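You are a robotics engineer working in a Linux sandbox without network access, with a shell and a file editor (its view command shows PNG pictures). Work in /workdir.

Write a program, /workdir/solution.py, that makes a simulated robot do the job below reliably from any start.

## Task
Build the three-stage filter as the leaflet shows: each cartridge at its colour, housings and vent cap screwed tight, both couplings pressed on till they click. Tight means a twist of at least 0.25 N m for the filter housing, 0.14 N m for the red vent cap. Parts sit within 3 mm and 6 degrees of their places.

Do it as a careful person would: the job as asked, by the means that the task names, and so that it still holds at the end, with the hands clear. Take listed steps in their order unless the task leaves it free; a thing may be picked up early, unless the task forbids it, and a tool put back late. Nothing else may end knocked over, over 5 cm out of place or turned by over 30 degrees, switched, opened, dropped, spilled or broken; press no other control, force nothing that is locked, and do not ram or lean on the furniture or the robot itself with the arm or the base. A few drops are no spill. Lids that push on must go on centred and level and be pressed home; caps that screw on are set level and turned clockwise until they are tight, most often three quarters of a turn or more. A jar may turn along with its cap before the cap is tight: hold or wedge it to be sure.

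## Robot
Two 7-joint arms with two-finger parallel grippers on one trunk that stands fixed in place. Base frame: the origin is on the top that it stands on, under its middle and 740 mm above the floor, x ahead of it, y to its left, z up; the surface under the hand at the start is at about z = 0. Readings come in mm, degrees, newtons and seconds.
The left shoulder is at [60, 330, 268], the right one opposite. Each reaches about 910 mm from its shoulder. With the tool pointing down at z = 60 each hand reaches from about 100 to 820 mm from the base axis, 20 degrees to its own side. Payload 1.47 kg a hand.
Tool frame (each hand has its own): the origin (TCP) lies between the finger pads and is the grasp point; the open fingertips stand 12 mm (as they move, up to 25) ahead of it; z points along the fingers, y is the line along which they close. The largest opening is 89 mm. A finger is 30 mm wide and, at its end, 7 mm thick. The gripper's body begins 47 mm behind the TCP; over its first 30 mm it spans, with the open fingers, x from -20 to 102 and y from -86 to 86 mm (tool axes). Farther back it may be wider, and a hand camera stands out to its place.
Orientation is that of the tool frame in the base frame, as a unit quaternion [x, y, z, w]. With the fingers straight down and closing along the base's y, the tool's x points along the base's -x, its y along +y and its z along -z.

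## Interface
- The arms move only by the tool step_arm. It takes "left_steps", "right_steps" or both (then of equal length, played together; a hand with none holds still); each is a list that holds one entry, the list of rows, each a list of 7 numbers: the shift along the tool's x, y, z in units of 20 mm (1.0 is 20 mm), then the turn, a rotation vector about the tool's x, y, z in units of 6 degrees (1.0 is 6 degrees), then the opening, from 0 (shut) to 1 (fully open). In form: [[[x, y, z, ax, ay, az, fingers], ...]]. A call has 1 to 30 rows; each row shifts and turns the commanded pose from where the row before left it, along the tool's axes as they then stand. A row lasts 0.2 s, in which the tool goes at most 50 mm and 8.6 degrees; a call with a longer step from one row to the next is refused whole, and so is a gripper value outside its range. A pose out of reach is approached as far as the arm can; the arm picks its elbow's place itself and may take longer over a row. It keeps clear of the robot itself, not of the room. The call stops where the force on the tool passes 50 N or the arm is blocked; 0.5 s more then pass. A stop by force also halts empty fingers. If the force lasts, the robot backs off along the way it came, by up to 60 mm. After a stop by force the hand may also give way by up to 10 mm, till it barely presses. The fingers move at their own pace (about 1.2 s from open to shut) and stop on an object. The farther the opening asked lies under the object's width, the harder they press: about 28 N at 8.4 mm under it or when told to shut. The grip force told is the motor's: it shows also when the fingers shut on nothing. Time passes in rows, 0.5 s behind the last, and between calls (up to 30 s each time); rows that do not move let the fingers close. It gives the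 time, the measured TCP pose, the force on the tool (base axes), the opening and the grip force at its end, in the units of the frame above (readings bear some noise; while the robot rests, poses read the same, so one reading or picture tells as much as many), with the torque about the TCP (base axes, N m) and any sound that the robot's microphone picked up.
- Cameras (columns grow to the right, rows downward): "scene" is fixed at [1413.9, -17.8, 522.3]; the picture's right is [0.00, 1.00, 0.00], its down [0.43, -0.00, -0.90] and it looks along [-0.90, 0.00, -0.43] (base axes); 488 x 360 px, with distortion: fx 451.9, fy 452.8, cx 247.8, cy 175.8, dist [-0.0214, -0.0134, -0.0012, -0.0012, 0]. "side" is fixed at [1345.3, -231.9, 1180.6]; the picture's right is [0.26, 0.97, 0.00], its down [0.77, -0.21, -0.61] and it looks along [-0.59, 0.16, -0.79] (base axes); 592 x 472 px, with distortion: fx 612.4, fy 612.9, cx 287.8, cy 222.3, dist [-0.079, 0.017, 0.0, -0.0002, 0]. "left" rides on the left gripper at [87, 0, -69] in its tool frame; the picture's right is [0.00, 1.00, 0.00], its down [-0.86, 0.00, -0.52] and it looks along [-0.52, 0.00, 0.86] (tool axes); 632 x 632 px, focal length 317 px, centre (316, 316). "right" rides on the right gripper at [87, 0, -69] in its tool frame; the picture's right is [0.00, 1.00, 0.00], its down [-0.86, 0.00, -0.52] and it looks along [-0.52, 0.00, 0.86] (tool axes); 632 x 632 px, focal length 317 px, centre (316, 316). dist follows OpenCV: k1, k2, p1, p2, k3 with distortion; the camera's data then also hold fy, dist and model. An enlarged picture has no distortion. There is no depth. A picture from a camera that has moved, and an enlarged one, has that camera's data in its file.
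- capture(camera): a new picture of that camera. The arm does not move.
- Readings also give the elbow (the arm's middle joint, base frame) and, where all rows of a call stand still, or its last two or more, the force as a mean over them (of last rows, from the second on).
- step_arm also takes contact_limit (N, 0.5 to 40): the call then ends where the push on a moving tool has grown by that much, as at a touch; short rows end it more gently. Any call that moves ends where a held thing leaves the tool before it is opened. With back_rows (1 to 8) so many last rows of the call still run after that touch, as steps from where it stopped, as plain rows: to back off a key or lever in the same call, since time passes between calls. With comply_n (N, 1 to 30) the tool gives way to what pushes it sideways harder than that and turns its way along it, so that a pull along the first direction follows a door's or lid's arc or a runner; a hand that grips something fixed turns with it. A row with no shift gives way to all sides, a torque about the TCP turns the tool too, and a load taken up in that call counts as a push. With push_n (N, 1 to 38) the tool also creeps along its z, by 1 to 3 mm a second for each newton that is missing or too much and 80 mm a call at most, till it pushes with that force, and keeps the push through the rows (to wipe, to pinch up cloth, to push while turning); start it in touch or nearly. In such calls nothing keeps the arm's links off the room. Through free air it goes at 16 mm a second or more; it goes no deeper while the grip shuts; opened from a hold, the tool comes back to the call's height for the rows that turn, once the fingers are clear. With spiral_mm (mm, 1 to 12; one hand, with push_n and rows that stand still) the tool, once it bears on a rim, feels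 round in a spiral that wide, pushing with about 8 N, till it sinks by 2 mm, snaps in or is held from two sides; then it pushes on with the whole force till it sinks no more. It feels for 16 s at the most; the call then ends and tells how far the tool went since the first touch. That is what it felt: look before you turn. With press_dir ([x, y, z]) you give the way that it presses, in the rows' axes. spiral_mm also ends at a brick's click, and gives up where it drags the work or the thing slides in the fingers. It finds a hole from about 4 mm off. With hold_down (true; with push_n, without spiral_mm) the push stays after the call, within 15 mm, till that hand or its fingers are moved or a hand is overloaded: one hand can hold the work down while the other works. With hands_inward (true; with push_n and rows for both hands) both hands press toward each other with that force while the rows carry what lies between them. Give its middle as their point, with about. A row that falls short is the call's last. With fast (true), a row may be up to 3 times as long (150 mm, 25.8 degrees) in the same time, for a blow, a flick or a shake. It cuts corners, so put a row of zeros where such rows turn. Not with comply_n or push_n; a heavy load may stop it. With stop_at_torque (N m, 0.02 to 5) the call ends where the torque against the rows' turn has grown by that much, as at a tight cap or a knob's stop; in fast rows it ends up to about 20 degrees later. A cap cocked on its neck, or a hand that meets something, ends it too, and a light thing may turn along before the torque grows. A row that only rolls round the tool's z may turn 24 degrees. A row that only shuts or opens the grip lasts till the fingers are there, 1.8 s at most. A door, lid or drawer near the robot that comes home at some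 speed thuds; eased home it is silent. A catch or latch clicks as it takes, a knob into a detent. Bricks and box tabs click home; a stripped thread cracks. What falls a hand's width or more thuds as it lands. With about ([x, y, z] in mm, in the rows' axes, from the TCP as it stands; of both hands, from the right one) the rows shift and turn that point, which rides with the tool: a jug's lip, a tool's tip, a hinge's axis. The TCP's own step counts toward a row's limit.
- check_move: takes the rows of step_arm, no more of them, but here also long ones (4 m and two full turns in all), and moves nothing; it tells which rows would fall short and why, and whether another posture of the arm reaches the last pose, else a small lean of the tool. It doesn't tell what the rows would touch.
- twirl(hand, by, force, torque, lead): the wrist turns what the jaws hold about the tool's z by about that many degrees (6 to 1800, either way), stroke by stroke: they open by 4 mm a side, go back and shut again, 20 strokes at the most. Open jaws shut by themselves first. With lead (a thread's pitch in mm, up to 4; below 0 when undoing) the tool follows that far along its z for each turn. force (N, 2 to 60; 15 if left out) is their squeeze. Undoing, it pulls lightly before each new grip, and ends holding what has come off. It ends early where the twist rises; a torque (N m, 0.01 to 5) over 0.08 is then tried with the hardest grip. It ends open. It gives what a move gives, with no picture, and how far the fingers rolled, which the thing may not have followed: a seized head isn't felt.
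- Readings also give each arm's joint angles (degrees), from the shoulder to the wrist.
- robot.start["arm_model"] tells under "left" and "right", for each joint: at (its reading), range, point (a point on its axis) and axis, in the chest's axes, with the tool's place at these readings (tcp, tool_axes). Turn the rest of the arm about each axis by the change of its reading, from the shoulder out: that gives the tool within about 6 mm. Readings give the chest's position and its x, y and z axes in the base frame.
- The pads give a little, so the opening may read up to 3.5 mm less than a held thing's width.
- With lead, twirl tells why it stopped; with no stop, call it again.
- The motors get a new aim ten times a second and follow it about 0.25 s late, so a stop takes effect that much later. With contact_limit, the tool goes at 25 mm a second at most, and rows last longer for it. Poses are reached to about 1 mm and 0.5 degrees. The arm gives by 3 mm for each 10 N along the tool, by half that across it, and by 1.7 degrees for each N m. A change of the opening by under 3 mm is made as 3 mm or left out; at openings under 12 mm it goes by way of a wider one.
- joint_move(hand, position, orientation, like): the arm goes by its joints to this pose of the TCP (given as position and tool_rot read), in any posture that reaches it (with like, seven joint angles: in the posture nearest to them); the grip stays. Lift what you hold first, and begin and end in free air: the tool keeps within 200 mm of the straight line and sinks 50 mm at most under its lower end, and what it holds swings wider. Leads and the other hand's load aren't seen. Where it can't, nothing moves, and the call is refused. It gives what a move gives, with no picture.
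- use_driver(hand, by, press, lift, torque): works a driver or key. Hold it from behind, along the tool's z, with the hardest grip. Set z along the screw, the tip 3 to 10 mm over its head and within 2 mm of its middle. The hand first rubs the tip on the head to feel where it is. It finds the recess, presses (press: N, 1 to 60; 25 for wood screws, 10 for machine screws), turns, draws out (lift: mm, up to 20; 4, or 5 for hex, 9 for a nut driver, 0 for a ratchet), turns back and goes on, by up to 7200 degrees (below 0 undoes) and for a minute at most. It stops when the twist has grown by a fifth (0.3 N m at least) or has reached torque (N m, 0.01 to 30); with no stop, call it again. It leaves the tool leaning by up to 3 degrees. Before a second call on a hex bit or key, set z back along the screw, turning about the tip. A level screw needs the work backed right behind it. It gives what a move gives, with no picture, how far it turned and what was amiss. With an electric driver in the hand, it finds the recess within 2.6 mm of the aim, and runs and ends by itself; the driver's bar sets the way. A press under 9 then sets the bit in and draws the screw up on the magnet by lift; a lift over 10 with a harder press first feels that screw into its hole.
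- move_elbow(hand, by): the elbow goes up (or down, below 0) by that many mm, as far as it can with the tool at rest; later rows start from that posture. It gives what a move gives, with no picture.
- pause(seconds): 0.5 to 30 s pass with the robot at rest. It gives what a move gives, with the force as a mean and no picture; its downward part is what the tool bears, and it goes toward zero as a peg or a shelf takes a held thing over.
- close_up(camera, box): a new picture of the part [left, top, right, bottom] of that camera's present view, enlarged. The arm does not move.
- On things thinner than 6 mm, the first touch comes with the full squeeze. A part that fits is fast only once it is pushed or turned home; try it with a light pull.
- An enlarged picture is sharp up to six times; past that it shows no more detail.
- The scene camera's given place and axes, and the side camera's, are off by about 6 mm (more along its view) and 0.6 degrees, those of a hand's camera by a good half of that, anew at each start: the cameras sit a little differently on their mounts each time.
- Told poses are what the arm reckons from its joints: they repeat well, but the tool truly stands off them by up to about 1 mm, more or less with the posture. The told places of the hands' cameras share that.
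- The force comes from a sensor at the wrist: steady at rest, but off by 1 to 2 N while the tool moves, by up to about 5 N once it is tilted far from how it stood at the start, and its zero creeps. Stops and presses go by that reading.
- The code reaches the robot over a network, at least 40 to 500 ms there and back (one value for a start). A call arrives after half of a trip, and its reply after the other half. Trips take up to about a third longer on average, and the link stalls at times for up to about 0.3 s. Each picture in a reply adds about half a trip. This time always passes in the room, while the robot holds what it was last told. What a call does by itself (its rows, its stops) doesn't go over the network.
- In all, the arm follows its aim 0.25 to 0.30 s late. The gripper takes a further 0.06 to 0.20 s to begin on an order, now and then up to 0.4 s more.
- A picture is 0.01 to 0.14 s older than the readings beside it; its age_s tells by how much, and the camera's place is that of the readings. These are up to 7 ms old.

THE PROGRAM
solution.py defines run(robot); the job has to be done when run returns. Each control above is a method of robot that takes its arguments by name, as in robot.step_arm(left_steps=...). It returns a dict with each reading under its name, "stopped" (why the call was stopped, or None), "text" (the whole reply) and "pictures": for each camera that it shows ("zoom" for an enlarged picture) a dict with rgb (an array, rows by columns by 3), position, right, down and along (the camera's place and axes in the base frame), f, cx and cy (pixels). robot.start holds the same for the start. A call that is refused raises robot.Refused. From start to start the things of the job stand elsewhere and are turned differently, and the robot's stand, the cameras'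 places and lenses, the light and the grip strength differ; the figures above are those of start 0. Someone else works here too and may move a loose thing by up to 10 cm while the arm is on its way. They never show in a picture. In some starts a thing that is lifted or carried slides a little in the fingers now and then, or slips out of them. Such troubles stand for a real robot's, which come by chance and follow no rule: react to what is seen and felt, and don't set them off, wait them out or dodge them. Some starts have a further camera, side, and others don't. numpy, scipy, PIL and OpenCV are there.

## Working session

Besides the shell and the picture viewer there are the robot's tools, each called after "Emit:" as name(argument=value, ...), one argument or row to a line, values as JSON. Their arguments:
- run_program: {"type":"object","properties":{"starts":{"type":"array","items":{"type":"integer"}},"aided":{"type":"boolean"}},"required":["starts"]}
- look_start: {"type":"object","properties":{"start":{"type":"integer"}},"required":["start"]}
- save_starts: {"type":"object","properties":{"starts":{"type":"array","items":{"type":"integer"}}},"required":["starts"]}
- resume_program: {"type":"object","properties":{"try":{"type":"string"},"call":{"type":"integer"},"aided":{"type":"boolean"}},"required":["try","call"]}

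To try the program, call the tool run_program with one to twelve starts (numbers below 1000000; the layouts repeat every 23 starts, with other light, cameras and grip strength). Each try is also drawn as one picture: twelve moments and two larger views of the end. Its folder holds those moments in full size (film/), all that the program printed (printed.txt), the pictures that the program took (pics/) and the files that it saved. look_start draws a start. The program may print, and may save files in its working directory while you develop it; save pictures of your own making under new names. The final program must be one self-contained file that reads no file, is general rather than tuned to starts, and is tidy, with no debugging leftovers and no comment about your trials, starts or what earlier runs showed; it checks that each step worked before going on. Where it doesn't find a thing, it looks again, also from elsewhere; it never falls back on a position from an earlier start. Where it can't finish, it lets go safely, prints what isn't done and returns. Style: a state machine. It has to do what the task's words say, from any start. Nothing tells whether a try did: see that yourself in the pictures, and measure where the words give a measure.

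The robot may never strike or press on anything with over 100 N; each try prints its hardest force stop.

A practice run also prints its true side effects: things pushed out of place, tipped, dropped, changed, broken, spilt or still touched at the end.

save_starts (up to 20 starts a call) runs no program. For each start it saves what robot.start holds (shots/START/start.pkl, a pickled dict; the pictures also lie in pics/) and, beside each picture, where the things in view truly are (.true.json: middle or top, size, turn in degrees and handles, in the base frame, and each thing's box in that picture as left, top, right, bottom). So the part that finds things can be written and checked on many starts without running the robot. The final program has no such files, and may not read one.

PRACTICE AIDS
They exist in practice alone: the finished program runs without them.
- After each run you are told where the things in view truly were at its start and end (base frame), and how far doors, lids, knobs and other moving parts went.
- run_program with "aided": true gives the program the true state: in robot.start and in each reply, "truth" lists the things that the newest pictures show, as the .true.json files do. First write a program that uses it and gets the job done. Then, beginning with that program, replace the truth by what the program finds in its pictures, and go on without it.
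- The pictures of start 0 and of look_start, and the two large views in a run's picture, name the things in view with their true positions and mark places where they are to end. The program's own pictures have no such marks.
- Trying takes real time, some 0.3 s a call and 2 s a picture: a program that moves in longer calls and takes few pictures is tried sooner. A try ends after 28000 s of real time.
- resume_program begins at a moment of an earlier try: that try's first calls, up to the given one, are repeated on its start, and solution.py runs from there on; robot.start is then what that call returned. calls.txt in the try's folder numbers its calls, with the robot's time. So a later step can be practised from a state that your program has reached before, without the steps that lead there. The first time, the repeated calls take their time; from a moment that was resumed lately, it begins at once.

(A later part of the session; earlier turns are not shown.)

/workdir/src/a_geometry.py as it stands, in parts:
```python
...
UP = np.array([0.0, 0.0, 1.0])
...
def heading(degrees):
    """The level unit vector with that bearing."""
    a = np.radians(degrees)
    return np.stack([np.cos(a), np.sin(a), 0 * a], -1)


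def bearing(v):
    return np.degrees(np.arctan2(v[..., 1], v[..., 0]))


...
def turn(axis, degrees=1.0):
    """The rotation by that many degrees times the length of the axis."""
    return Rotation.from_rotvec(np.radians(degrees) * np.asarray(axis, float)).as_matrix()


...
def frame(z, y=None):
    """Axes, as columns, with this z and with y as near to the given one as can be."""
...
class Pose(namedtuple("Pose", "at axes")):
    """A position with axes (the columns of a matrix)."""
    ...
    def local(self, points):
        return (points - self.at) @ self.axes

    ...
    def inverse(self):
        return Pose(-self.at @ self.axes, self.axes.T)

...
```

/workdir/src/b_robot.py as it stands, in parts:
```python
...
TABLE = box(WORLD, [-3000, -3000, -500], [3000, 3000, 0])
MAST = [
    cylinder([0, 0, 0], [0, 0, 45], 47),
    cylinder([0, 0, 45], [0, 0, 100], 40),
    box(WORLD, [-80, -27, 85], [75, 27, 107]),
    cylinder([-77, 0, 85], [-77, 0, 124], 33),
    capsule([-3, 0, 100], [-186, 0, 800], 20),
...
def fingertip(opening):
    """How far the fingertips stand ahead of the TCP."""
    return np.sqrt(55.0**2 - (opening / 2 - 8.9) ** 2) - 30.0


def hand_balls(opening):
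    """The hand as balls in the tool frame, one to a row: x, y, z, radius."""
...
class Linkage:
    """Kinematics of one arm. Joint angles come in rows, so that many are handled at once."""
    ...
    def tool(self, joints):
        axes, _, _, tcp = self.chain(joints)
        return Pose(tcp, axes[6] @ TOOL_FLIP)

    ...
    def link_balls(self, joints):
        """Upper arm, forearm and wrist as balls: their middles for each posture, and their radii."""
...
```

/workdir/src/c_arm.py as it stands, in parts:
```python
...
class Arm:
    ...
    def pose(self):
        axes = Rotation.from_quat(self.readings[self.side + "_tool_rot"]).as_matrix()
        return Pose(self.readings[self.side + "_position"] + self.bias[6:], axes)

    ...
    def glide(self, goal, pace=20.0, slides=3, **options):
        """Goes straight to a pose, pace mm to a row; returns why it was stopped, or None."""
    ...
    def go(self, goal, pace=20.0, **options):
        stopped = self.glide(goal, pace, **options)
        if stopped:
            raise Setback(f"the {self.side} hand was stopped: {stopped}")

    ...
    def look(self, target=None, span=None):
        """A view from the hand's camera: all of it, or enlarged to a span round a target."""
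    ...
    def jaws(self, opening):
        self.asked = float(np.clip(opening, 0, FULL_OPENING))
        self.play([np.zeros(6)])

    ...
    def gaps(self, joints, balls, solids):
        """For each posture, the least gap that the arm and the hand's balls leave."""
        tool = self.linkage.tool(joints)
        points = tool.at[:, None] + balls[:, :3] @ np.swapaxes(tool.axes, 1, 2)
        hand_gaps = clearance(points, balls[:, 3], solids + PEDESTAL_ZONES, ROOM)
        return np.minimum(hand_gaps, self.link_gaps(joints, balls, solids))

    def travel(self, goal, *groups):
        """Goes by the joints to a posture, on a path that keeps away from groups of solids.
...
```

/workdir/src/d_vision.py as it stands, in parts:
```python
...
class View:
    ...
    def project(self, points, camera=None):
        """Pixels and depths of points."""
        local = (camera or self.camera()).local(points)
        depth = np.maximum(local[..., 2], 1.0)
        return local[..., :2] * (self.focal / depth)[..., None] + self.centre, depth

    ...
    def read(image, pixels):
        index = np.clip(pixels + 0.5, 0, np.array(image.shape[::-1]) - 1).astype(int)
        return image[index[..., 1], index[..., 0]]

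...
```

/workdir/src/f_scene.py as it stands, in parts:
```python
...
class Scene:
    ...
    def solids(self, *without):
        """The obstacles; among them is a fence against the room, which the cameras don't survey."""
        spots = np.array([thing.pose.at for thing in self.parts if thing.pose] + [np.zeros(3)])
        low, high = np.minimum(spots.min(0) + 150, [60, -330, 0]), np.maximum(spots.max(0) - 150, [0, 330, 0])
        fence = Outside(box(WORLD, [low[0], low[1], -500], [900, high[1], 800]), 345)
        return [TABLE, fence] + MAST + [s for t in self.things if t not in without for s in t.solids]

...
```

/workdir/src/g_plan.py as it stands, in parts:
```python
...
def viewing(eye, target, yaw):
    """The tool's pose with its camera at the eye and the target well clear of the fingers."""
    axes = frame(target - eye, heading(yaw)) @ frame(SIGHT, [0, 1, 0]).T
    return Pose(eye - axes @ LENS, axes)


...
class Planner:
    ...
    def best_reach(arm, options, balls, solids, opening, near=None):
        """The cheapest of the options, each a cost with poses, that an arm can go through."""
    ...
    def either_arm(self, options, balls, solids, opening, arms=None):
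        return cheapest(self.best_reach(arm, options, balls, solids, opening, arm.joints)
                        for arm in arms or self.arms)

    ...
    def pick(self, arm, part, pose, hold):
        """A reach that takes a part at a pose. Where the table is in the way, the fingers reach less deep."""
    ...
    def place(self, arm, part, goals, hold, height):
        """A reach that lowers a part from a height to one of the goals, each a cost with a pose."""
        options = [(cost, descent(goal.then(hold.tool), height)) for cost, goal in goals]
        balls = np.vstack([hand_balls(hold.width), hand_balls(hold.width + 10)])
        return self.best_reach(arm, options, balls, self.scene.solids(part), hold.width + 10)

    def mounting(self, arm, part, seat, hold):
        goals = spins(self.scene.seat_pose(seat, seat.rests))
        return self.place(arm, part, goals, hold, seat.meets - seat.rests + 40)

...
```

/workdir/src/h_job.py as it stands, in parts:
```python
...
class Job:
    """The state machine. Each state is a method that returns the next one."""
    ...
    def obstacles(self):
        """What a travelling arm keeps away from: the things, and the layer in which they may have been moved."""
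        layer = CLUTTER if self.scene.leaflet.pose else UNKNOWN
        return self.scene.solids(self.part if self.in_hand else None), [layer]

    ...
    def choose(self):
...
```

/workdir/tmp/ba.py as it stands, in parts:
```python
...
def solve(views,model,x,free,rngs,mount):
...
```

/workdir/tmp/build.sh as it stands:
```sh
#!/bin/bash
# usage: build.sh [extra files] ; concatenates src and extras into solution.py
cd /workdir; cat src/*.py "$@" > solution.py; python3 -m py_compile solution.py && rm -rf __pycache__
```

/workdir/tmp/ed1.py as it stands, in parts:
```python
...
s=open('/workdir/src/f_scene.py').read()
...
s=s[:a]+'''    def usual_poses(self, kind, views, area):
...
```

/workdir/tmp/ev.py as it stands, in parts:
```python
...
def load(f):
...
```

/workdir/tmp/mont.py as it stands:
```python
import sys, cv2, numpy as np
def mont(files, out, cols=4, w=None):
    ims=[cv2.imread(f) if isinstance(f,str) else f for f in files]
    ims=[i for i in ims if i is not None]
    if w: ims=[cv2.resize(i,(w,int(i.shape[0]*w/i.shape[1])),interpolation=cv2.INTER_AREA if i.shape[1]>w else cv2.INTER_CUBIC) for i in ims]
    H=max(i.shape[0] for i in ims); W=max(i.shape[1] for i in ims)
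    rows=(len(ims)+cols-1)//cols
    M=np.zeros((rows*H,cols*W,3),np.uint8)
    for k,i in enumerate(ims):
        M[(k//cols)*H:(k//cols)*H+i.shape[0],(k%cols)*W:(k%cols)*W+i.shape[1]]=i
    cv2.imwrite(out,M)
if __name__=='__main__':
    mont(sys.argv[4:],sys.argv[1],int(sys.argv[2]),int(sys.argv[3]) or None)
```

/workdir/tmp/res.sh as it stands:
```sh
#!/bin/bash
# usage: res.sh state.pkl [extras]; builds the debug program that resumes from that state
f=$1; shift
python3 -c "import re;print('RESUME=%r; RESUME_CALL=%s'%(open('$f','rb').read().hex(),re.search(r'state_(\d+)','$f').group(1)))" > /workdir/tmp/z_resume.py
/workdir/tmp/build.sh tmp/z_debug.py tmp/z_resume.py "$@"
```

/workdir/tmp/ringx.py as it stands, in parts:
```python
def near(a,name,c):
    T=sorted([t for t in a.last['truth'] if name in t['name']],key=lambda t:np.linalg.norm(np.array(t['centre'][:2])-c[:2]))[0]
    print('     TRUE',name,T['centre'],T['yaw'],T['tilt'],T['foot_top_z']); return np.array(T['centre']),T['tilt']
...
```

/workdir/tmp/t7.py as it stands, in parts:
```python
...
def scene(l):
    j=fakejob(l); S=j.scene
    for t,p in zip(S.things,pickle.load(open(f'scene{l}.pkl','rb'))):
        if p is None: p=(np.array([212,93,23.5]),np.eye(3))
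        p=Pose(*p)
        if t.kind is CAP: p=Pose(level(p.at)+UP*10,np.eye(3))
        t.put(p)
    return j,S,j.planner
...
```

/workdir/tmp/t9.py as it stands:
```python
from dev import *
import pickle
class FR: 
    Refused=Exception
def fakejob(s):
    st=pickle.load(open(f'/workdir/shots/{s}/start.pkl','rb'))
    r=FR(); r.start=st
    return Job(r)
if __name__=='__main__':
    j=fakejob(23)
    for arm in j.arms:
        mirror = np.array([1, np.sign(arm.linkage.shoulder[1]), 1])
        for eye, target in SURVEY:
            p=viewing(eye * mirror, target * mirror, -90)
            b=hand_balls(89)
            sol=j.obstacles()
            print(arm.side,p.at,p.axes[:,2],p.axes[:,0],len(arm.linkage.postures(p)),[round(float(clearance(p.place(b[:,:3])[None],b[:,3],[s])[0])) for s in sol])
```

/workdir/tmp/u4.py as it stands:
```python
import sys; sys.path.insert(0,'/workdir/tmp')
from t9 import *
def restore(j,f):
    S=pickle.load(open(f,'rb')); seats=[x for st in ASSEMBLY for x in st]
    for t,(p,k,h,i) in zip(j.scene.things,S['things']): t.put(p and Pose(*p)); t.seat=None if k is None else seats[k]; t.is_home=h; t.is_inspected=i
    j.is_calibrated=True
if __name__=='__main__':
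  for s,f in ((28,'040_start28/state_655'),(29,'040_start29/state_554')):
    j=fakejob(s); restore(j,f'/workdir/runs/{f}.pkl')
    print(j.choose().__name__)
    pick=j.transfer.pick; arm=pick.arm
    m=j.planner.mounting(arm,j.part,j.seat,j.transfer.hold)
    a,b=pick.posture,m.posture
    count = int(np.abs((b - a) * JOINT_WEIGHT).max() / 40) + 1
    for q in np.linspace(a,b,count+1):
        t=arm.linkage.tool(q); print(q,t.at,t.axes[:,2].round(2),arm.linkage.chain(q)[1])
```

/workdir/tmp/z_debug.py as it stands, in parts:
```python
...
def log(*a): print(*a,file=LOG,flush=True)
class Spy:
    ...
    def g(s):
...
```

View /workdir/tmp/m.png

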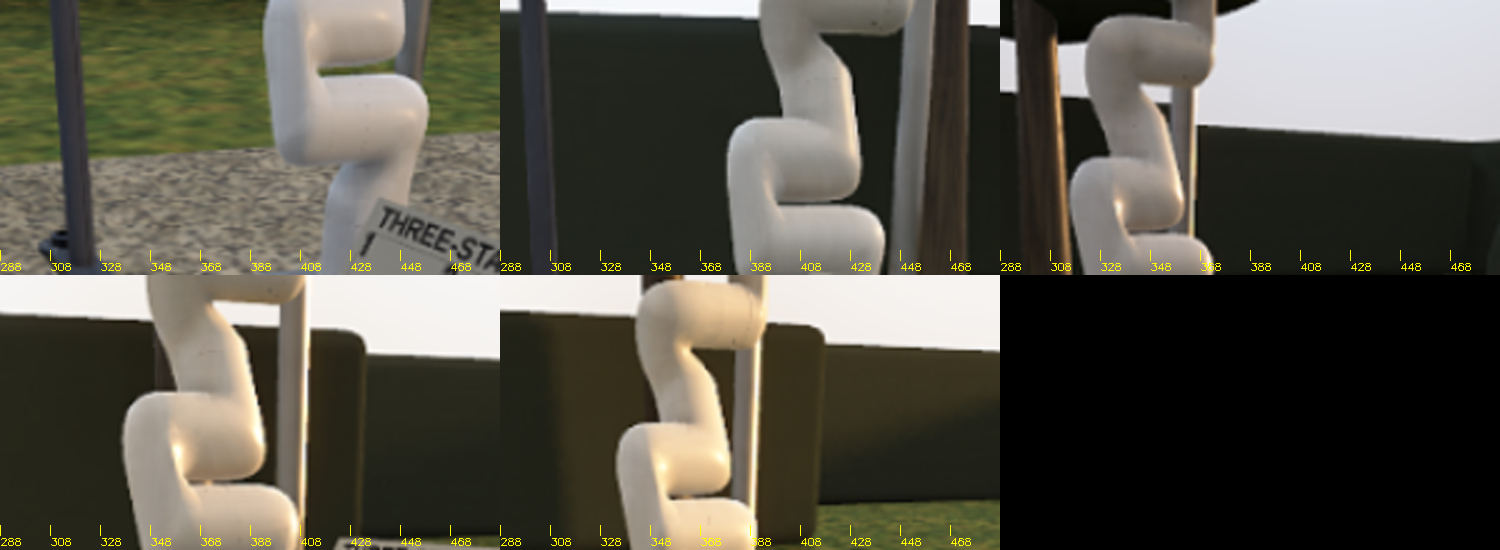

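```bash
cd /workdir; cat > tmp/x12.py <<'E'
import json,numpy as np
D=[('066_start108',453,20,(450,-10)),('066_start95',454,50,(500,-10)),('066_start96',362,60,(500,-10)),('066_start103',405,50,(450,40)),('059_start72',387,60,(500,-10))]
for mode in('base','manifold'):
    A=[];b=[]
    for r,x,y,m in D:
        c=json.load(open(f'runs/{r}/pics/000_scene.json')); u,v=(x-49)/1.111,y/1.111
        p=np.array([(u-c['cx'])/c['f'],(v-c['cy'])/c['fy']]); r2=p@p; p=p/(1-0.0214*r2-0.0134*r2*r2)
        d=np.array(c['along'])+p[0]*np.array(c['right'])+p[1]*np.array(c['down']); n=np.array([-d[1],d[0]]); n/=np.linalg.norm(n)
        o=np.array(c['position'][:2])-(np.array(m) if mode=='manifold' else 0); A.append(n); b.append(n@o)
    A=np.array(A);b=np.array(b); s=np.linalg.lstsq(A,b,rcond=None)[0]; print(mode,s.round(),(A@s-b).round(1))
    print(' L3 only',np.linalg.solve(A[[1,4]],b[[1,4]]).round(),' with 96',np.linalg.lstsq(A[[1,2,4]],b[[1,2,4]],rcond=None)[0].round())
E
python3 tmp/x12.py; python3 - <<'E'
import json,glob,numpy as np
for L in range(23):
    for f in glob.glob(f'/workdir/shots/{L}/pics/*scene.true.json')[:1]:
        pass
import pickle
print(open(glob.glob('/workdir/shots/3/pics/*scene.true.json')[0]).read()[:300])
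E
cd tmp; cat > x13.py <<'E'
from u4 import *
import glob
for L in range(23):
    for st in range(L,110,23):
        fs=sorted(glob.glob(f'/workdir/runs/*_start{st}/state_*.pkl'))
        if fs:
            S=pickle.load(open(fs[-1],'rb')); m=Pose(*S['things'][0][0]); print(L,m.at[:2].round(),round(bearing(m.axes[:,0])),end=' | '); break
E
python3 x13.py
```

```text
base [-150.  511.] [-27.9  12.2  -4.    3.3  16.5]
 L3 only [-112.  506.]  with 96 [-205.  554.]
manifold [-705.  557.] [ -7.7   3.9  -0.6 -12.   16.4]
 L3 only [-612.  516.]  with 96 [-705.  564.]
{"time_s": 0.0, "things": [{"name": "red seal ring", "centre": [455.0, -114.0, 21.0], "size": [58.0, 58.0, 5.0], "yaw": -4.0, "tilt": 0, "foot_top_z": [18.0, 23.0], "box": [205, 205, 227, 213]}, {"name": "white sediment cartridge", "centre": [213.0, -120.0, 42.0], "size": [35.0, 35.0, 84.0], "yaw": 
0 [499.  40.] 0 | 1 [450.  40.] 0 | 2 [500.  10.] 180 | 3 [500. -11.] 0 | 4 [500.  -9.] 0 | 5 [500. -10.] 0 | 6 [500.  -9.] 0 | 7 [449.  40.] 0 | 8 [ 311. -184.] -45 | 9 [450.  40.] 0 | 10 [501. -10.] 0 | 11 [450.  40.] 0 | 12 [450.  39.] 0 | 13 [449.  40.] 0 | 14 [ 347. -149.] -45 | 15 [276. 148.] -135 | 16 [450. -10.] 0 | 17 [499.  11.] -180 | 18 [450.  40.] 0 | 19 [ 347. -148.] -45 | 20 [450.  40.] 0 | 21 [500. -11.] 0 | 22 [500. -10.] 0 | 
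```

```bash
cd /workdir; grep -n "^64[5-9] \|^65[0-9] " runs/066_start108/calls.txt | head -8; cat > tmp/z_exp.py <<'E'
def peek(s):
    arm=s.arms[1]
    for k,(eye,t) in enumerate([((650,-50,620),(250,520,650)),((620,100,500),(200,560,700))]):
        options=[(0.0,[viewing(np.array(eye,float),np.array(t,float),y)]) for y in range(0,360,30)]
        other=s.arms[0].linkage.solids(s.arms[0].joints)
        r=s.planner.either_arm(options,hand_balls(89),s.scene.solids()+other,89,[arm])
        if r:
            arm.travel(r.posture,*s.obstacles(),other); v=arm.look(); cv2.imwrite(f'e_{k}.png',v.rgb[...,::-1]); pickle.dump({a:b for a,b in v.picture.items()},open(f'e_{k}.pkl','wb'))
    return None
Job.choose=peek
E
tmp/res.sh runs/066_start108/state_645.pkl tmp/z_exp.py
```

```text
645:645 1526.2 s close_up
646:646 1530.3 s joint_move
647:647 1532.2 s joint_move
648:648 1533.1 s step_arm
649:649 1534.8 s step_arm
650:650 1537.1 s joint_move
651:651 1538.0 s step_arm
652:652 1539.7 s step_arm
```

Emit:
resume_program(
  try="066_start108",
  call=647,
  aided=true,
)

```text
start 108: the program ran to its end; ended at 1541 s after 9 calls; force stops 0; side effects: none; picture: runs/067_start108/film.png
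truly, at the start (base frame, mm): red seal ring middle [373.0, -139.0, 21.0], turned -31.0 degrees; white sediment cartridge middle [108.0, -127.0, 42.0], turned -14.0 degrees; red seal ring middle [446.0, -183.0, 21.0], turned -31.0 degrees; black carbon cartridge middle [263.0, -228.0, 42.0], turned -112.0 degrees; red seal ring middle [519.0, -228.0, 21.0], turned -31.0 degrees; orange ceramic cartridge middle [207.0, -42.0, 42.0], turned 132.0 degrees; filter housing middle [804.0, -49.0, 29.0], turned -173.0 degrees; filter housing middle [803.0, -217.0, 29.0], turned 117.0 degrees; filter housing middle [640.0, -238.0, 29.0], turned 113.0 degrees; blue hose coupling middle [185.0, 189.0, 13.0], turned -11.0 degrees; green hose coupling middle [212.0, 93.0, 24.0], turned -16.0 degrees; red vent cap middle [626.0, -133.0, 10.0], turned 16.0 degrees; seal board middle [446.0, -183.0, 11.0], turned -31.0 degrees; filter leaflet middle [559.0, 188.0, 133.0], turned 14.0 degrees
truly, at the end (base frame, mm): red seal ring middle [450.0, -10.0, 37.0], turned -17.0 degrees; white sediment cartridge middle [359.0, -10.0, 93.0], turned -46.0 degrees; red seal ring middle [540.0, -10.0, 37.0], turned -71.0 degrees; black carbon cartridge middle [450.0, -10.0, 93.0], turned 0.0 degrees; red seal ring middle [360.0, -10.0, 37.0], turned -12.0 degrees; orange ceramic cartridge middle [540.0, -10.0, 93.0], turned 36.0 degrees; filter housing middle [360.0, -10.0, 96.0], turned 132.0 degrees; filter housing middle [540.0, -10.0, 96.0], turned -61.0 degrees; filter housing middle [450.0, -10.0, 96.0], turned -38.0 degrees; blue hose coupling middle [185.0, 189.0, 13.0], turned -11.0 degrees; green hose coupling middle [212.0, 93.0, 24.0], turned -16.0 degrees; red vent cap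 middle [607.0, 10.0, 56.0], turned 167.0 degrees; filter leaflet middle [559.0, 188.0, 133.0], turned 14.0 degrees
```

```bash
cd /workdir; cat runs/067_start108/log.txt | cut -c1-150 | tail; python3 tmp/mont.py tmp/m.png 2 632 runs/067_start108/e_*.png
```

```text
    #648 joint_move right [15. 33.  1. 70. 63. 96. -2.] [551.  48. 360.]
    #649 joint_move right [  7.  37.   3.  61. 102. 109. -66.] [574.   8. 564.]
    #652 joint_move right [ 20.  35.   6.  80. 109. 102. -52.] [515. 135. 490.]
END 654
```

View /workdir/tmp/m.png

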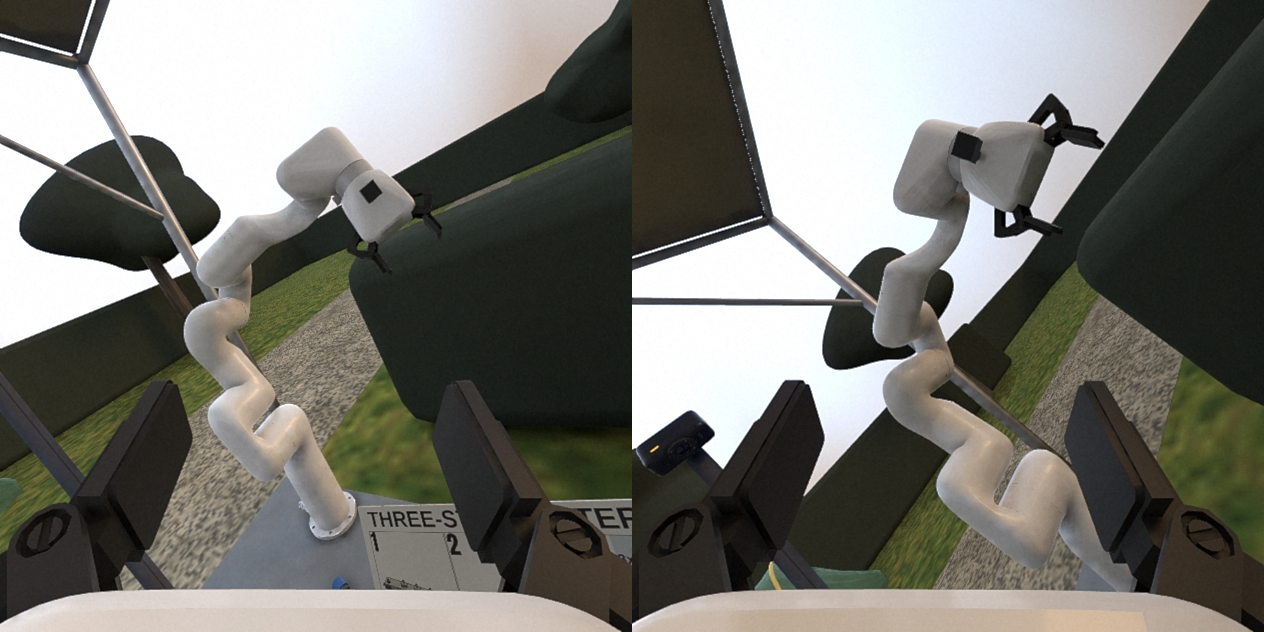

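```bash
cd /workdir; cat > tmp/x12.py <<'E'
import json,pickle,numpy as np
def line(c,u,v):
    d=np.array(c['along'])+(u-c['cx'])/c['f']*np.array(c['right'])+(v-c['cy'])/c['f']*np.array(c['down']); n=np.array([-d[1],d[0]]); n/=np.linalg.norm(n)
    return n,n@np.array(c['position'][:2]),np.array(c['position']),d/np.linalg.norm(d)
c0,c1=[pickle.load(open(f'runs/067_start108/e_{k}.pkl','rb')) for k in(0,1)]
cs=json.load(open('runs/066_start108/pics/000_scene.json'))
Ls=[line(c0,82,62),line(c0,165,218),line(c0,203,288),line(c1,134,218),line(c1,333,382),line(c1,408,445),line(cs,(453-49)/1.111,18)]
for l in Ls: print(l[2].round(),np.degrees(np.arctan2(l[3][1],l[3][0])).round(2))
A=np.array([l[0] for l in Ls]);b=np.array([l[1] for l in Ls]); s=np.linalg.lstsq(A,b,rcond=None)[0]; print(s.round(),(A@s-b).round(1))
E
python3 tmp/x12.py
```

```text
[651. -50. 620.] 146.45
[651. -50. 620.] 147.2
[651. -50. 620.] 147.48
[621.  99. 500.] 153.13
[621.  99. 500.] 152.78
[621.  99. 500.] 152.82
[1311. -344.  565.] 150.67
[-313.  575.] [11.9 -3.1 -8.7 -2.1  4.4  3.6 -6. ]
```

```bash
cd /workdir/tmp; cat > x14.py <<'E'
from u4 import *
import glob,re
from scipy.spatial import cKDTree
LK={s:Linkage(s) for s in('left','right')}; P=[];src=[]
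for lg in sorted(glob.glob('/workdir/runs/0[4-6]*/log.txt')):
    d=lg[:-8]; fs=sorted(glob.glob(d+'/state_*.pkl'))
    if not fs or '108' in d: continue
    try: m=Pose(*pickle.load(open(fs[-1],'rb'))['things'][0][0])
    except Exception: continue
    last={}
    for side,q in re.findall(r'joint_move (left|right) \[([^\]]*)\] \[',open(lg).read()):
        q=np.array(q.split(),float)
        if len(q)!=7: continue
        if side in last:
            L,r=LK[side].link_balls(np.linspace(last[side],q,8)); X=m.local(L[:,5:].reshape(-1,3)); P.append(X); src+= [(d[-12:],bearing(m.axes[:,0]).round())]*len(X)
        last[side]=q
P=np.vstack(P); T=cKDTree(P); m=Pose(np.array([450,-10,0.]),np.eye(3))
for q in ([-5,-18.4,-24.3,90.2,18.7,92.9,-86],[-2.6,-18,-24.7,90.3,18,96.5,-95.2]):
    L,r=LK['left'].link_balls(np.array(q)[None])
    for i in range(5,13):
        d,k=T.query(m.local(L[0,i])); n=len(T.query_ball_point(m.local(L[0,i]),40)); print(L[0,i].round(),'nearest',round(d),src[k],'n<40',n)
    print()
c=m.local(np.array([280,520,730.])); near=P[(np.abs(P[:,0]-c[0])<120)&(np.abs(P[:,2]-c[2])<120)]; print('max y near wrist',np.sort(near[:,1])[-8:].round()-10)
E
python3 x14.py; grep -n "blocked" ../runs/066_start108/calls.txt | head -2
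```

```text
[ 11. 347. 561.] nearest 1 ('/056_start62', np.float64(-0.0)) n<40 2059
[ 22. 366. 647.] nearest 3 ('/058_start73', np.float64(-0.0)) n<40 1002
[ 72. 395. 664.] nearest 7 ('/066_start96', np.float64(0.0)) n<40 367
[121. 424. 681.] nearest 12 ('/057_start67', np.float64(-0.0)) n<40 121
[171. 453. 698.] nearest 13 ('/051_start37', np.float64(-45.0)) n<40 73
[221. 483. 715.] nearest 24 ('/056_start62', np.float64(-0.0)) n<40 76
[270. 512. 732.] nearest 36 ('/056_start62', np.float64(-0.0)) n<40 10
[304. 531. 742.] nearest 41 ('/061_start72', np.float64(-0.0)) n<40 0

[ 14. 350. 561.] nearest 0 ('/056_start62', np.float64(-0.0)) n<40 2008
[ 26. 368. 647.] nearest 2 ('/059_start72', np.float64(-0.0)) n<40 876
[ 77. 396. 663.] nearest 9 ('/058_start75', np.float64(-0.0)) n<40 357
[128. 423. 680.] nearest 13 ('/066_start96', np.float64(0.0)) n<40 126
[178. 451. 697.] nearest 18 ('/057_start67', np.float64(-0.0)) n<40 92
[229. 478. 713.] nearest 22 ('/058_start73', np.float64(-0.0)) n<40 98
[280. 505. 730.] nearest 28 ('/065_start72', np.float64(-0.0)) n<40 10
[316. 522. 737.] nearest 34 ('/062_start72', np.float64(-0.0)) n<40 4

max y near wrist [535. 535. 535. 535. 535. 535. 535. 535.]
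```

```bash
cd /workdir/tmp; cat > x14.py <<'E'
from u4 import *
import glob,re
LK={s:Linkage(s) for s in('left','right')}; P=[];src=[]; B=hand_balls(60)
for lg in sorted(glob.glob('/workdir/runs/0[3-6]*/log.txt')):
    d=lg[:-8]; fs=sorted(glob.glob(d+'/state_*.pkl'))
    if not fs or '108' in d: continue
    try: m=Pose(*pickle.load(open(fs[-1],'rb'))['things'][0][0])
    except Exception: continue
    last={}
    for side,q in re.findall(r'joint_move (left|right) \[([^\]]*)\] \[',open(lg).read()):
        q=np.array(q.split(),float)
        if len(q)!=7: continue
        if side in last:
            Q=np.linspace(last[side],q,5); L,r=LK[side].link_balls(Q); T=LK[side].tool(Q); H=T.at[:,None]+B[:,:3]@np.swapaxes(T.axes,1,2)
            X=m.local(np.concatenate([L[:,5:],H],1)); X[...,1]+=np.r_[r[5:],B[:,3]]; X=X.reshape(-1,3); X=X[X[:,1]>480]; P.append(X); src+=[int(d.split('start')[1])%23]*len(X)
        last[side]=q
P=np.vstack(P); src=np.array(src)
print('x from',*range(-700,500,100))
for z in range(1000,-1,-150):
    row=[]
    for x in range(-700,500,100):
        s=(P[:,0]>=x)&(P[:,0]<x+100)&(P[:,2]>=z)&(P[:,2]<z+150); row.append(f'{P[s,1].max():4.0f}(L{src[s][P[s,1].argmax()]:<2})' if s.any() else '    .    ')
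    print(f'{z:4}',*row)
m=Pose(np.array([450,-10,0.]),np.eye(3))
for q in ([-5,-18.4,-24.3,90.2,18.7,92.9,-86],[-2.6,-18,-24.7,90.3,18,96.5,-95.2]):
    L,r=LK['left'].link_balls(np.array(q)[None]); X=m.local(L[0]); X[:,1]+=r; print(X[-3:].round().tolist())
E
python3 x14.py
```

```text
x from -700 -600 -500 -400 -300 -200 -100 0 100 200 300 400
1000     .         .         .         .         .         .         .         .         .         .         .         .    
 850     .         .      534(L4 )  598(L4 )  581(L3 )  606(L3 )  625(L3 )     .         .         .         .         .    
 700     .      530(L8 )  542(L8 )  592(L4 )  603(L3 )  631(L3 )  640(L3 )  638(L3 )  590(L3 )  578(L17)  559(L15)  527(L15)
 550     .      530(L8 )  588(L8 )  611(L8 )  612(L8 )  600(L3 )  646(L3 )  632(L3 )  637(L3 )  608(L15)  585(L15)  549(L15)
 400     .      564(L8 )  597(L9 )  610(L19)  589(L8 )  588(L3 )  565(L20)  597(L3 )  617(L3 )  600(L3 )  588(L15)  562(L15)
 250     .         .      549(L14)  584(L19)  580(L20)  591(L3 )  577(L3 )  522(L3 )  546(L2 )  572(L3 )  535(L3 )     .    
 100     .         .         .      514(L19)  526(L19)  513(L3 )  541(L3 )     .      565(L2 )  524(L6 )     .         .    
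[[-229.0, 563.0, 715.0], [-180.0, 592.0, 732.0], [-146.0, 596.0, 742.0]]
[[-221.0, 558.0, 713.0], [-170.0, 585.0, 730.0], [-134.0, 587.0, 737.0]]
```

```bash
cd /workdir; cat > tmp/z_exp.py <<'E'
def peek(s):
    arm=s.arms[0]; other=s.arms[1].linkage.solids(s.arms[1].joints); arm.jaws(20)
    for x,z in [(280,730),(280,560),(430,730),(130,800),(430,480),(280,900)]:
        options=[(abs(y-70)/30+abs(t)/30,[Pose(np.array([x,yy,z],float),frame(turn(heading(y-90),t)@heading(y),heading(y+90))@turn(UP,r)) for yy in(470,540,600,660)]) for y in (30,50,70,90) for t in (0,-25,25,-50) for r in (0,90,180,270)]
        r=s.planner.best_reach(arm,options,hand_balls(20),[TABLE]+MAST+other,20,arm.joints)
        if not r: log('none',x,z); continue
        try:
            arm.travel(r.posture,*s.obstacles(),other); st=arm.glide(r.poses[-1],5.0,contact_limit=4)
            log('PROBE',x,z,'tip',arm.pose.place([0,0,fingertip(20)]),'F',arm.force,st); arm.go(r.poses[0])
        except Setback as e: log('PROBE',x,z,e)
    return None
Job.choose=peek
E
tmp/res.sh runs/066_start108/state_645.pkl tmp/z_exp.py
```

```text
(no output)
```

Emit:
resume_program(
  try="066_start108",
  call=645,
  aided=true,
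)

```text
start 108: the program ran to its end; ended at 1630 s after 34 calls; force stops 0; side effects: none; picture: runs/068_start108/film.png
truly, at the start (base frame, mm): red seal ring middle [373.0, -139.0, 21.0], turned -31.0 degrees; white sediment cartridge middle [108.0, -127.0, 42.0], turned -14.0 degrees; red seal ring middle [446.0, -183.0, 21.0], turned -31.0 degrees; black carbon cartridge middle [263.0, -228.0, 42.0], turned -112.0 degrees; red seal ring middle [519.0, -228.0, 21.0], turned -31.0 degrees; orange ceramic cartridge middle [207.0, -42.0, 42.0], turned 132.0 degrees; filter housing middle [804.0, -49.0, 29.0], turned -173.0 degrees; filter housing middle [803.0, -217.0, 29.0], turned 117.0 degrees; filter housing middle [640.0, -238.0, 29.0], turned 113.0 degrees; blue hose coupling middle [185.0, 189.0, 13.0], turned -11.0 degrees; green hose coupling middle [212.0, 93.0, 24.0], turned -16.0 degrees; red vent cap middle [626.0, -133.0, 10.0], turned 16.0 degrees; seal board middle [446.0, -183.0, 11.0], turned -31.0 degrees; filter leaflet middle [559.0, 188.0, 133.0], turned 14.0 degrees
truly, at the end (base frame, mm): red seal ring middle [450.0, -10.0, 37.0], turned -17.0 degrees; white sediment cartridge middle [359.0, -10.0, 93.0], turned -46.0 degrees; red seal ring middle [540.0, -10.0, 37.0], turned -71.0 degrees; black carbon cartridge middle [450.0, -10.0, 93.0], turned 0.0 degrees; red seal ring middle [360.0, -10.0, 37.0], turned -12.0 degrees; orange ceramic cartridge middle [540.0, -10.0, 93.0], turned 36.0 degrees; filter housing middle [360.0, -10.0, 96.0], turned 132.0 degrees; filter housing middle [540.0, -10.0, 96.0], turned -61.0 degrees; filter housing middle [450.0, -10.0, 96.0], turned -38.0 degrees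; blue hose coupling middle [185.0, 189.0, 13.0], turned -11.0 degrees; green hose coupling middle [212.0, 93.0, 24.0], turned -16.0 degrees; red vent cap middle [607.0, 10.0, 56.0], turned 167.0 degrees; filter leaflet middle [559.0, 188.0, 133.0], turned 14.0 degrees; seal board middle [447.0, -183.0, 11.0], turned -32.0 degrees
```

```bash
cd /workdir; grep -E "PROBE|none" runs/068_start108/log.txt | cut -c1-190
```

```text
PROBE 280 730 tip [289.8 626.9 730.7] F [ 0.5 -0.6  2.1] stopped in row 29 (left hand): the force on the tool changed by as much as was asked; the commanded pose now lies on the row's line, 
PROBE 280 560 tip [288.5 683.8 559.8] F [-0.4  0.   0.4] None
PROBE 430 730 tip [438.2 683.4 730.7] F [-0.2 -0.3  0.7] None
PROBE 130 800 tip [138.6 683.4 799.8] F [-0.1 -0.1  0.7] None
PROBE 430 480 tip [445.4 679.9 480.4] F [-0.2  0.   0.7] None
PROBE 280 900 tip [288.6 683.6 899.5] F [-0.5  0.2  0.7] None
```

```bash
cd /workdir; cat runs/066_start108/pics/000_side.json | cut -c1-200; echo; grep -B3 "PROBE 280 730" runs/068_start108/log.txt | cut -c1-170; python3 - <<'E'
import json,glob
seen=set()
for f in sorted(glob.glob('/workdir/runs/0[4-6]*/pics/000_s*.json'))+sorted(glob.glob('/workdir/shots/*/pics/*_s*.json')):
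    if 'true' in f: continue
    c=json.load(open(f)); p=tuple(round(v) for v in c['position'])
    if p not in seen and (p[0]-60)**2+(abs(p[1])-330)**2+(p[2]-268)**2<1050**2: print(f.split('/')[3],f[-10:-5],p,end=' | ')
    seen.add(p)
print(len(seen))
E
```

```text
{"position": [964.8, 437.1, 1243.9], "right": [-0.7387, 0.674, 0.0], "down": [0.5631, 0.6171, -0.5496], "along": [-0.3705, -0.406, -0.8354], "f": 612.4, "cx": 287.8, "cy": 222.3, "fy": 612.9, "dist": 

    #649 joint_move left [ 24. -38.   4.  91. -41.  88. -12.] [359. 333. 709.]
    #650 joint_move left [  8. -52.   8. 117. -81.  87. -24.] [280. 470. 730.] OFF [-115.4   -3.7    6.1  -33.6  -65.4 -145.5  109. ]
    #651 step_arm left [280.6 603.4 730.7] F [ 0.5 -0.6  2.1] o 20.1 stopped in row 29 (left hand): the force on the tool changed by as much as was asked; the commanded p
PROBE 280 730 tip [289.8 626.9 730.7] F [ 0.5 -0.6  2.1] stopped in row 29 (left hand): the force on the tool changed by as much as was asked; the commanded pose now lies
040_start30 _side (-282, -200, 590) | 040_start31 _side (918, -596, 704) | 044_start34 scene (-305, -364, 505) | 044_start42 scene (421, -1177, 452) | 057_start64 _side (-325, -178, 620) | 057_start68 _side (-276, -283, 664) | 059_start77 scene (-633, 46, 379) | 059_start77 _side (727, -420, 954) | 059_start80 _side (-40, -336, 877) | 059_start84 scene (598, 1054, 422) | 059_start88 scene (757, -1017, 547) | 059_start88 _side (584, 404, 798) | 066_start100 scene (-640, 69, 362) | 066_start100 _side (-239, 260, 829) | 066_start103 _side (10, -281, 933) | 066_start107 scene (983, 564, 531) | 1 _side (-319, -151, 675) | 11 _side (-165, -316, 768) | 15 _side (870, 568, 718) | 19 scene (789, -1050, 399) | 20 _side (-150, -408, 781) | 36 _side (-268, -383, 621) | 7 scene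 (1013, -601, 398) | 8 scene (-466, 334, 414) | 140
```

```bash
cd /workdir; cat > tmp/z_exp.py <<'E'
def peek(s):
    arm=s.arms[1]
    for k,(eye,t) in enumerate([((650,-50,620),(280,580,700)),((620,100,500),(280,580,700))]):
        options=[(0.0,[viewing(np.array(eye,float),np.array(t,float),y)]) for y in range(0,360,30)]
        other=s.arms[0].linkage.solids(s.arms[0].joints)
        r=s.planner.either_arm(options,hand_balls(89),s.scene.solids()+other,89,[arm])
        if r:
            arm.travel(r.posture,*s.obstacles(),other); v=arm.look(); im=np.ascontiguousarray(v.rgb[...,::-1])
            px,_=v.project(np.array([[280.,580,700]])); cv2.circle(im,tuple(px[0].astype(int)),40,(0,0,255),1); cv2.imwrite(f'e_{k}.png',im)
    return None
Job.choose=peek
E
tmp/res.sh runs/066_start108/state_645.pkl tmp/z_exp.py
```

```text
(no output)
```

Emit:
resume_program(
  try="066_start108",
  call=645,
)

```text
start 108: the program ran to its end; ended at 1535 s after 9 calls; force stops 0; side effects: none; picture: runs/069_start108/film.png
truly, at the start (base frame, mm): red seal ring middle [373.0, -139.0, 21.0], turned -31.0 degrees; white sediment cartridge middle [108.0, -127.0, 42.0], turned -14.0 degrees; red seal ring middle [446.0, -183.0, 21.0], turned -31.0 degrees; black carbon cartridge middle [263.0, -228.0, 42.0], turned -112.0 degrees; red seal ring middle [519.0, -228.0, 21.0], turned -31.0 degrees; orange ceramic cartridge middle [207.0, -42.0, 42.0], turned 132.0 degrees; filter housing middle [804.0, -49.0, 29.0], turned -173.0 degrees; filter housing middle [803.0, -217.0, 29.0], turned 117.0 degrees; filter housing middle [640.0, -238.0, 29.0], turned 113.0 degrees; blue hose coupling middle [185.0, 189.0, 13.0], turned -11.0 degrees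; green hose coupling middle [212.0, 93.0, 24.0], turned -16.0 degrees; red vent cap middle [626.0, -133.0, 10.0], turned 16.0 degrees; seal board middle [446.0, -183.0, 11.0], turned -31.0 degrees; filter leaflet middle [559.0, 188.0, 133.0], turned 14.0 degrees
truly, at the end (base frame, mm): red seal ring middle [450.0, -10.0, 37.0], turned -17.0 degrees; white sediment cartridge middle [359.0, -10.0, 93.0], turned -46.0 degrees; red seal ring middle [540.0, -10.0, 37.0], turned -71.0 degrees; black carbon cartridge middle [450.0, -10.0, 93.0], turned 0.0 degrees; red seal ring middle [360.0, -10.0, 37.0], turned -12.0 degrees; orange ceramic cartridge middle [540.0, -10.0, 93.0], turned 36.0 degrees; filter housing middle [360.0, -10.0, 96.0], turned 132.0 degrees; filter housing middle [540.0, -10.0, 96.0], turned -61.0 degrees; filter housing middle [450.0, -10.0, 96.0], turned -38.0 degrees; blue hose coupling middle [185.0, 189.0, 13.0], turned -11.0 degrees; green hose coupling middle [212.0, 93.0, 24.0], turned -16.0 degrees; red vent cap middle [607.0, 10.0, 56.0], turned 167.0 degrees; filter leaflet middle [559.0, 188.0, 133.0], turned 14.0 degrees
```

```bash
cd /workdir; python3 tmp/mont.py tmp/m.png 2 560 runs/069_start108/e_*.png
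```

```text
(no output)
```

View /workdir/tmp/m.png

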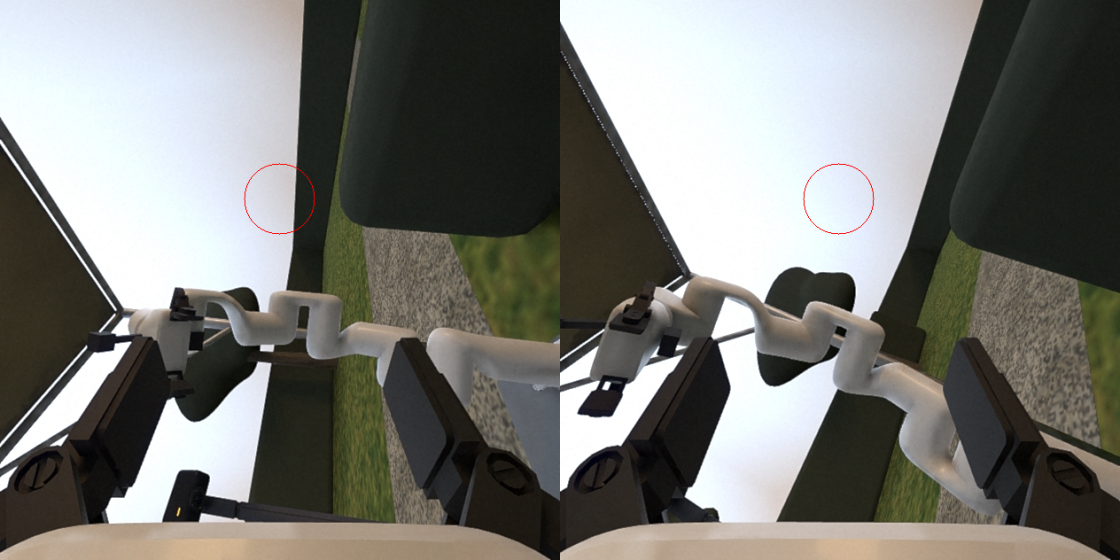

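```bash
cd /workdir/tmp; ls ../runs/066_start107/state_4* ../runs/066_start107/state_5* | tr '\n' ' '; grep -E "joint_move right" ../runs/066_start107/log.txt | awk -F'#' '$2+0<512' | tail -2 | cut -c1-100; grep -B12 "#496 " ../runs/066_start107/log.txt | grep -v step_arm | cut -c1-120; cat > x15.py <<'E'
from u4 import *
import time,glob
f=max((g for g in glob.glob('/workdir/runs/066_start107/state_*.pkl') if int(g.split('_')[-1][:-4])<500),key=lambda g:int(g.split('_')[-1][:-4]))
j=fakejob(38); restore(j,f); print(j.choose().__name__,j.part.pose.at,j.transfer.pick.posture.round(),j.transfer.stop)
A,B=j.arms; pick=j.transfer.pick; hold=j.transfer.hold
m=j.planner.mounting(A,j.part,j.seat,hold); print(m.posture.round(),m.poses[0].at)
j.in_hand=hold.tool.inverse(); bl=j.part.kind.balls(); A.load=np.c_[j.in_hand.place(bl[:,:3]),bl[:,3]]
A.readings['left_joint angles']=pick.posture; A.readings['left_opening']=55
balls=np.vstack([hand_balls(55),A.load])
for sw in (60,0):
    other=B.linkage.solids(np.array([sw,-25,0,65,0,90,0.]))
    print('ends',[A.gaps(np.array([pick.posture,m.posture]),balls,g).round() for g in(*j.obstacles(),other)])
    for seed in range(4):
        A.random=np.random.default_rng(seed); W=[pick.posture]; A.swing=lambda q:W.append(q); t=time.time()
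        try: A.travel(m.posture,*j.obstacles(),other); print(sw,len(W),round(time.time()-t,1),end=' | ')
        except Refusal: print(sw,'none',round(time.time()-t,1),end=' | ')
    print()
T=np.array([[16,-21,110,128,13,91,-15],[35,-31,88,132,32,115,-15],[63,-39,61,144,33,115,-28],[82,-48,30,141,27,106,-60],[102,-58,0,138,21,97,-91],[65,-42,8,128,23,103,-83],[29,-25,17,118,25,109,-76.]])
for a,b in zip(T,T[1:]): print(A.gaps(np.linspace(a,b,8),balls,j.obstacles()[0]).round())
E
python3 x15.py
```

```text
../runs/066_start107/state_413.pkl ../runs/066_start107/state_432.pkl ../runs/066_start107/state_448.pkl ../runs/066_start107/state_495.pkl ../runs/066_start107/state_536.pkl ../runs/066_start107/state_550.pkl ../runs/066_start107/state_599.pkl     #440 joint_move right [ 40. -25.   0.  65.   0.  90.   0.] [ 307. -123.  768.]
    #449 joint_move right [ 60. -25.   0.  65.   0.  90.   0.] [221. -51. 768.]
    #487 twirl left [339.6 212.  156.8] F [-0.3 -0.2 -0.2] o 70.4  ['fingers rolled: 360.0', 'strokes: 4'] j7 -46.0 
    #488 twirl left [339.5 212.5 153.4] F [-0.4 -0.4  0.1] o 70.4 the twist at the wrist rose to the torque asked for ['
check call 490 t=987 cpu=68 wall=829 housing
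    #491 joint_move left [ 14. -17. -11. 139.  10.  78. -73.] [343. 272. 198.]
    #492 joint_move left [ -14.    1.   -7.  133.   30.   86. -100.] [363. 319. 163.]
  042_check housing ok=True sc=0.57 at [338.8 211.1  96.7] tilt 0.8 moved [-0.9 -0.4  0.7] 0.8 err [-0.2 -0.9  0.7] ttil
choose call 495 t=992 cpu=68 wall=832 
  plan housing left slant 45 stop None 1s
fetch call 495 t=992 cpu=69 wall=833 housing
    #496 joint_move left [ -7.  -9.  25. 108.  28. 115. -68.] [298. 121. 361.] OFF [ 4.4  0.1 -3.8  0.1 -0.4 -0.3  0.7]
fetch [-92.3 145.7  28.5] [ 16. -21. 110. 128.  13.  91. -15.] None
[ 63.  -6.  -3. 123. -21. 103. 153.] [276.  142.6 257.2]
ends [array([18., 30.]), array([30., 30.]), array([30., 30.])]
60 none 9.9 | 60 none 9.7 | 60 none 9.5 | 60 7 6.3 | 
ends [array([18., 30.]), array([30., 30.]), array([30., 30.])]
0 none 10.0 | 0 none 9.7 | 0 none 9.9 | 0 7 6.8 | 
[18. 20. 21. 23. 24. 26. 27. 27.]
[27. 28. 30. 30. 30. 26. 22. 18.]
[18.  8.  2. -3. -3. -0.  6. 14.]
[14. 24. 30. 30. 30. 30. 30. 30.]
[30. 30. 30. 30. 30. 30. 30. 30.]
[30. 30. 30. 30. 30. 30. 30. 30.]
```

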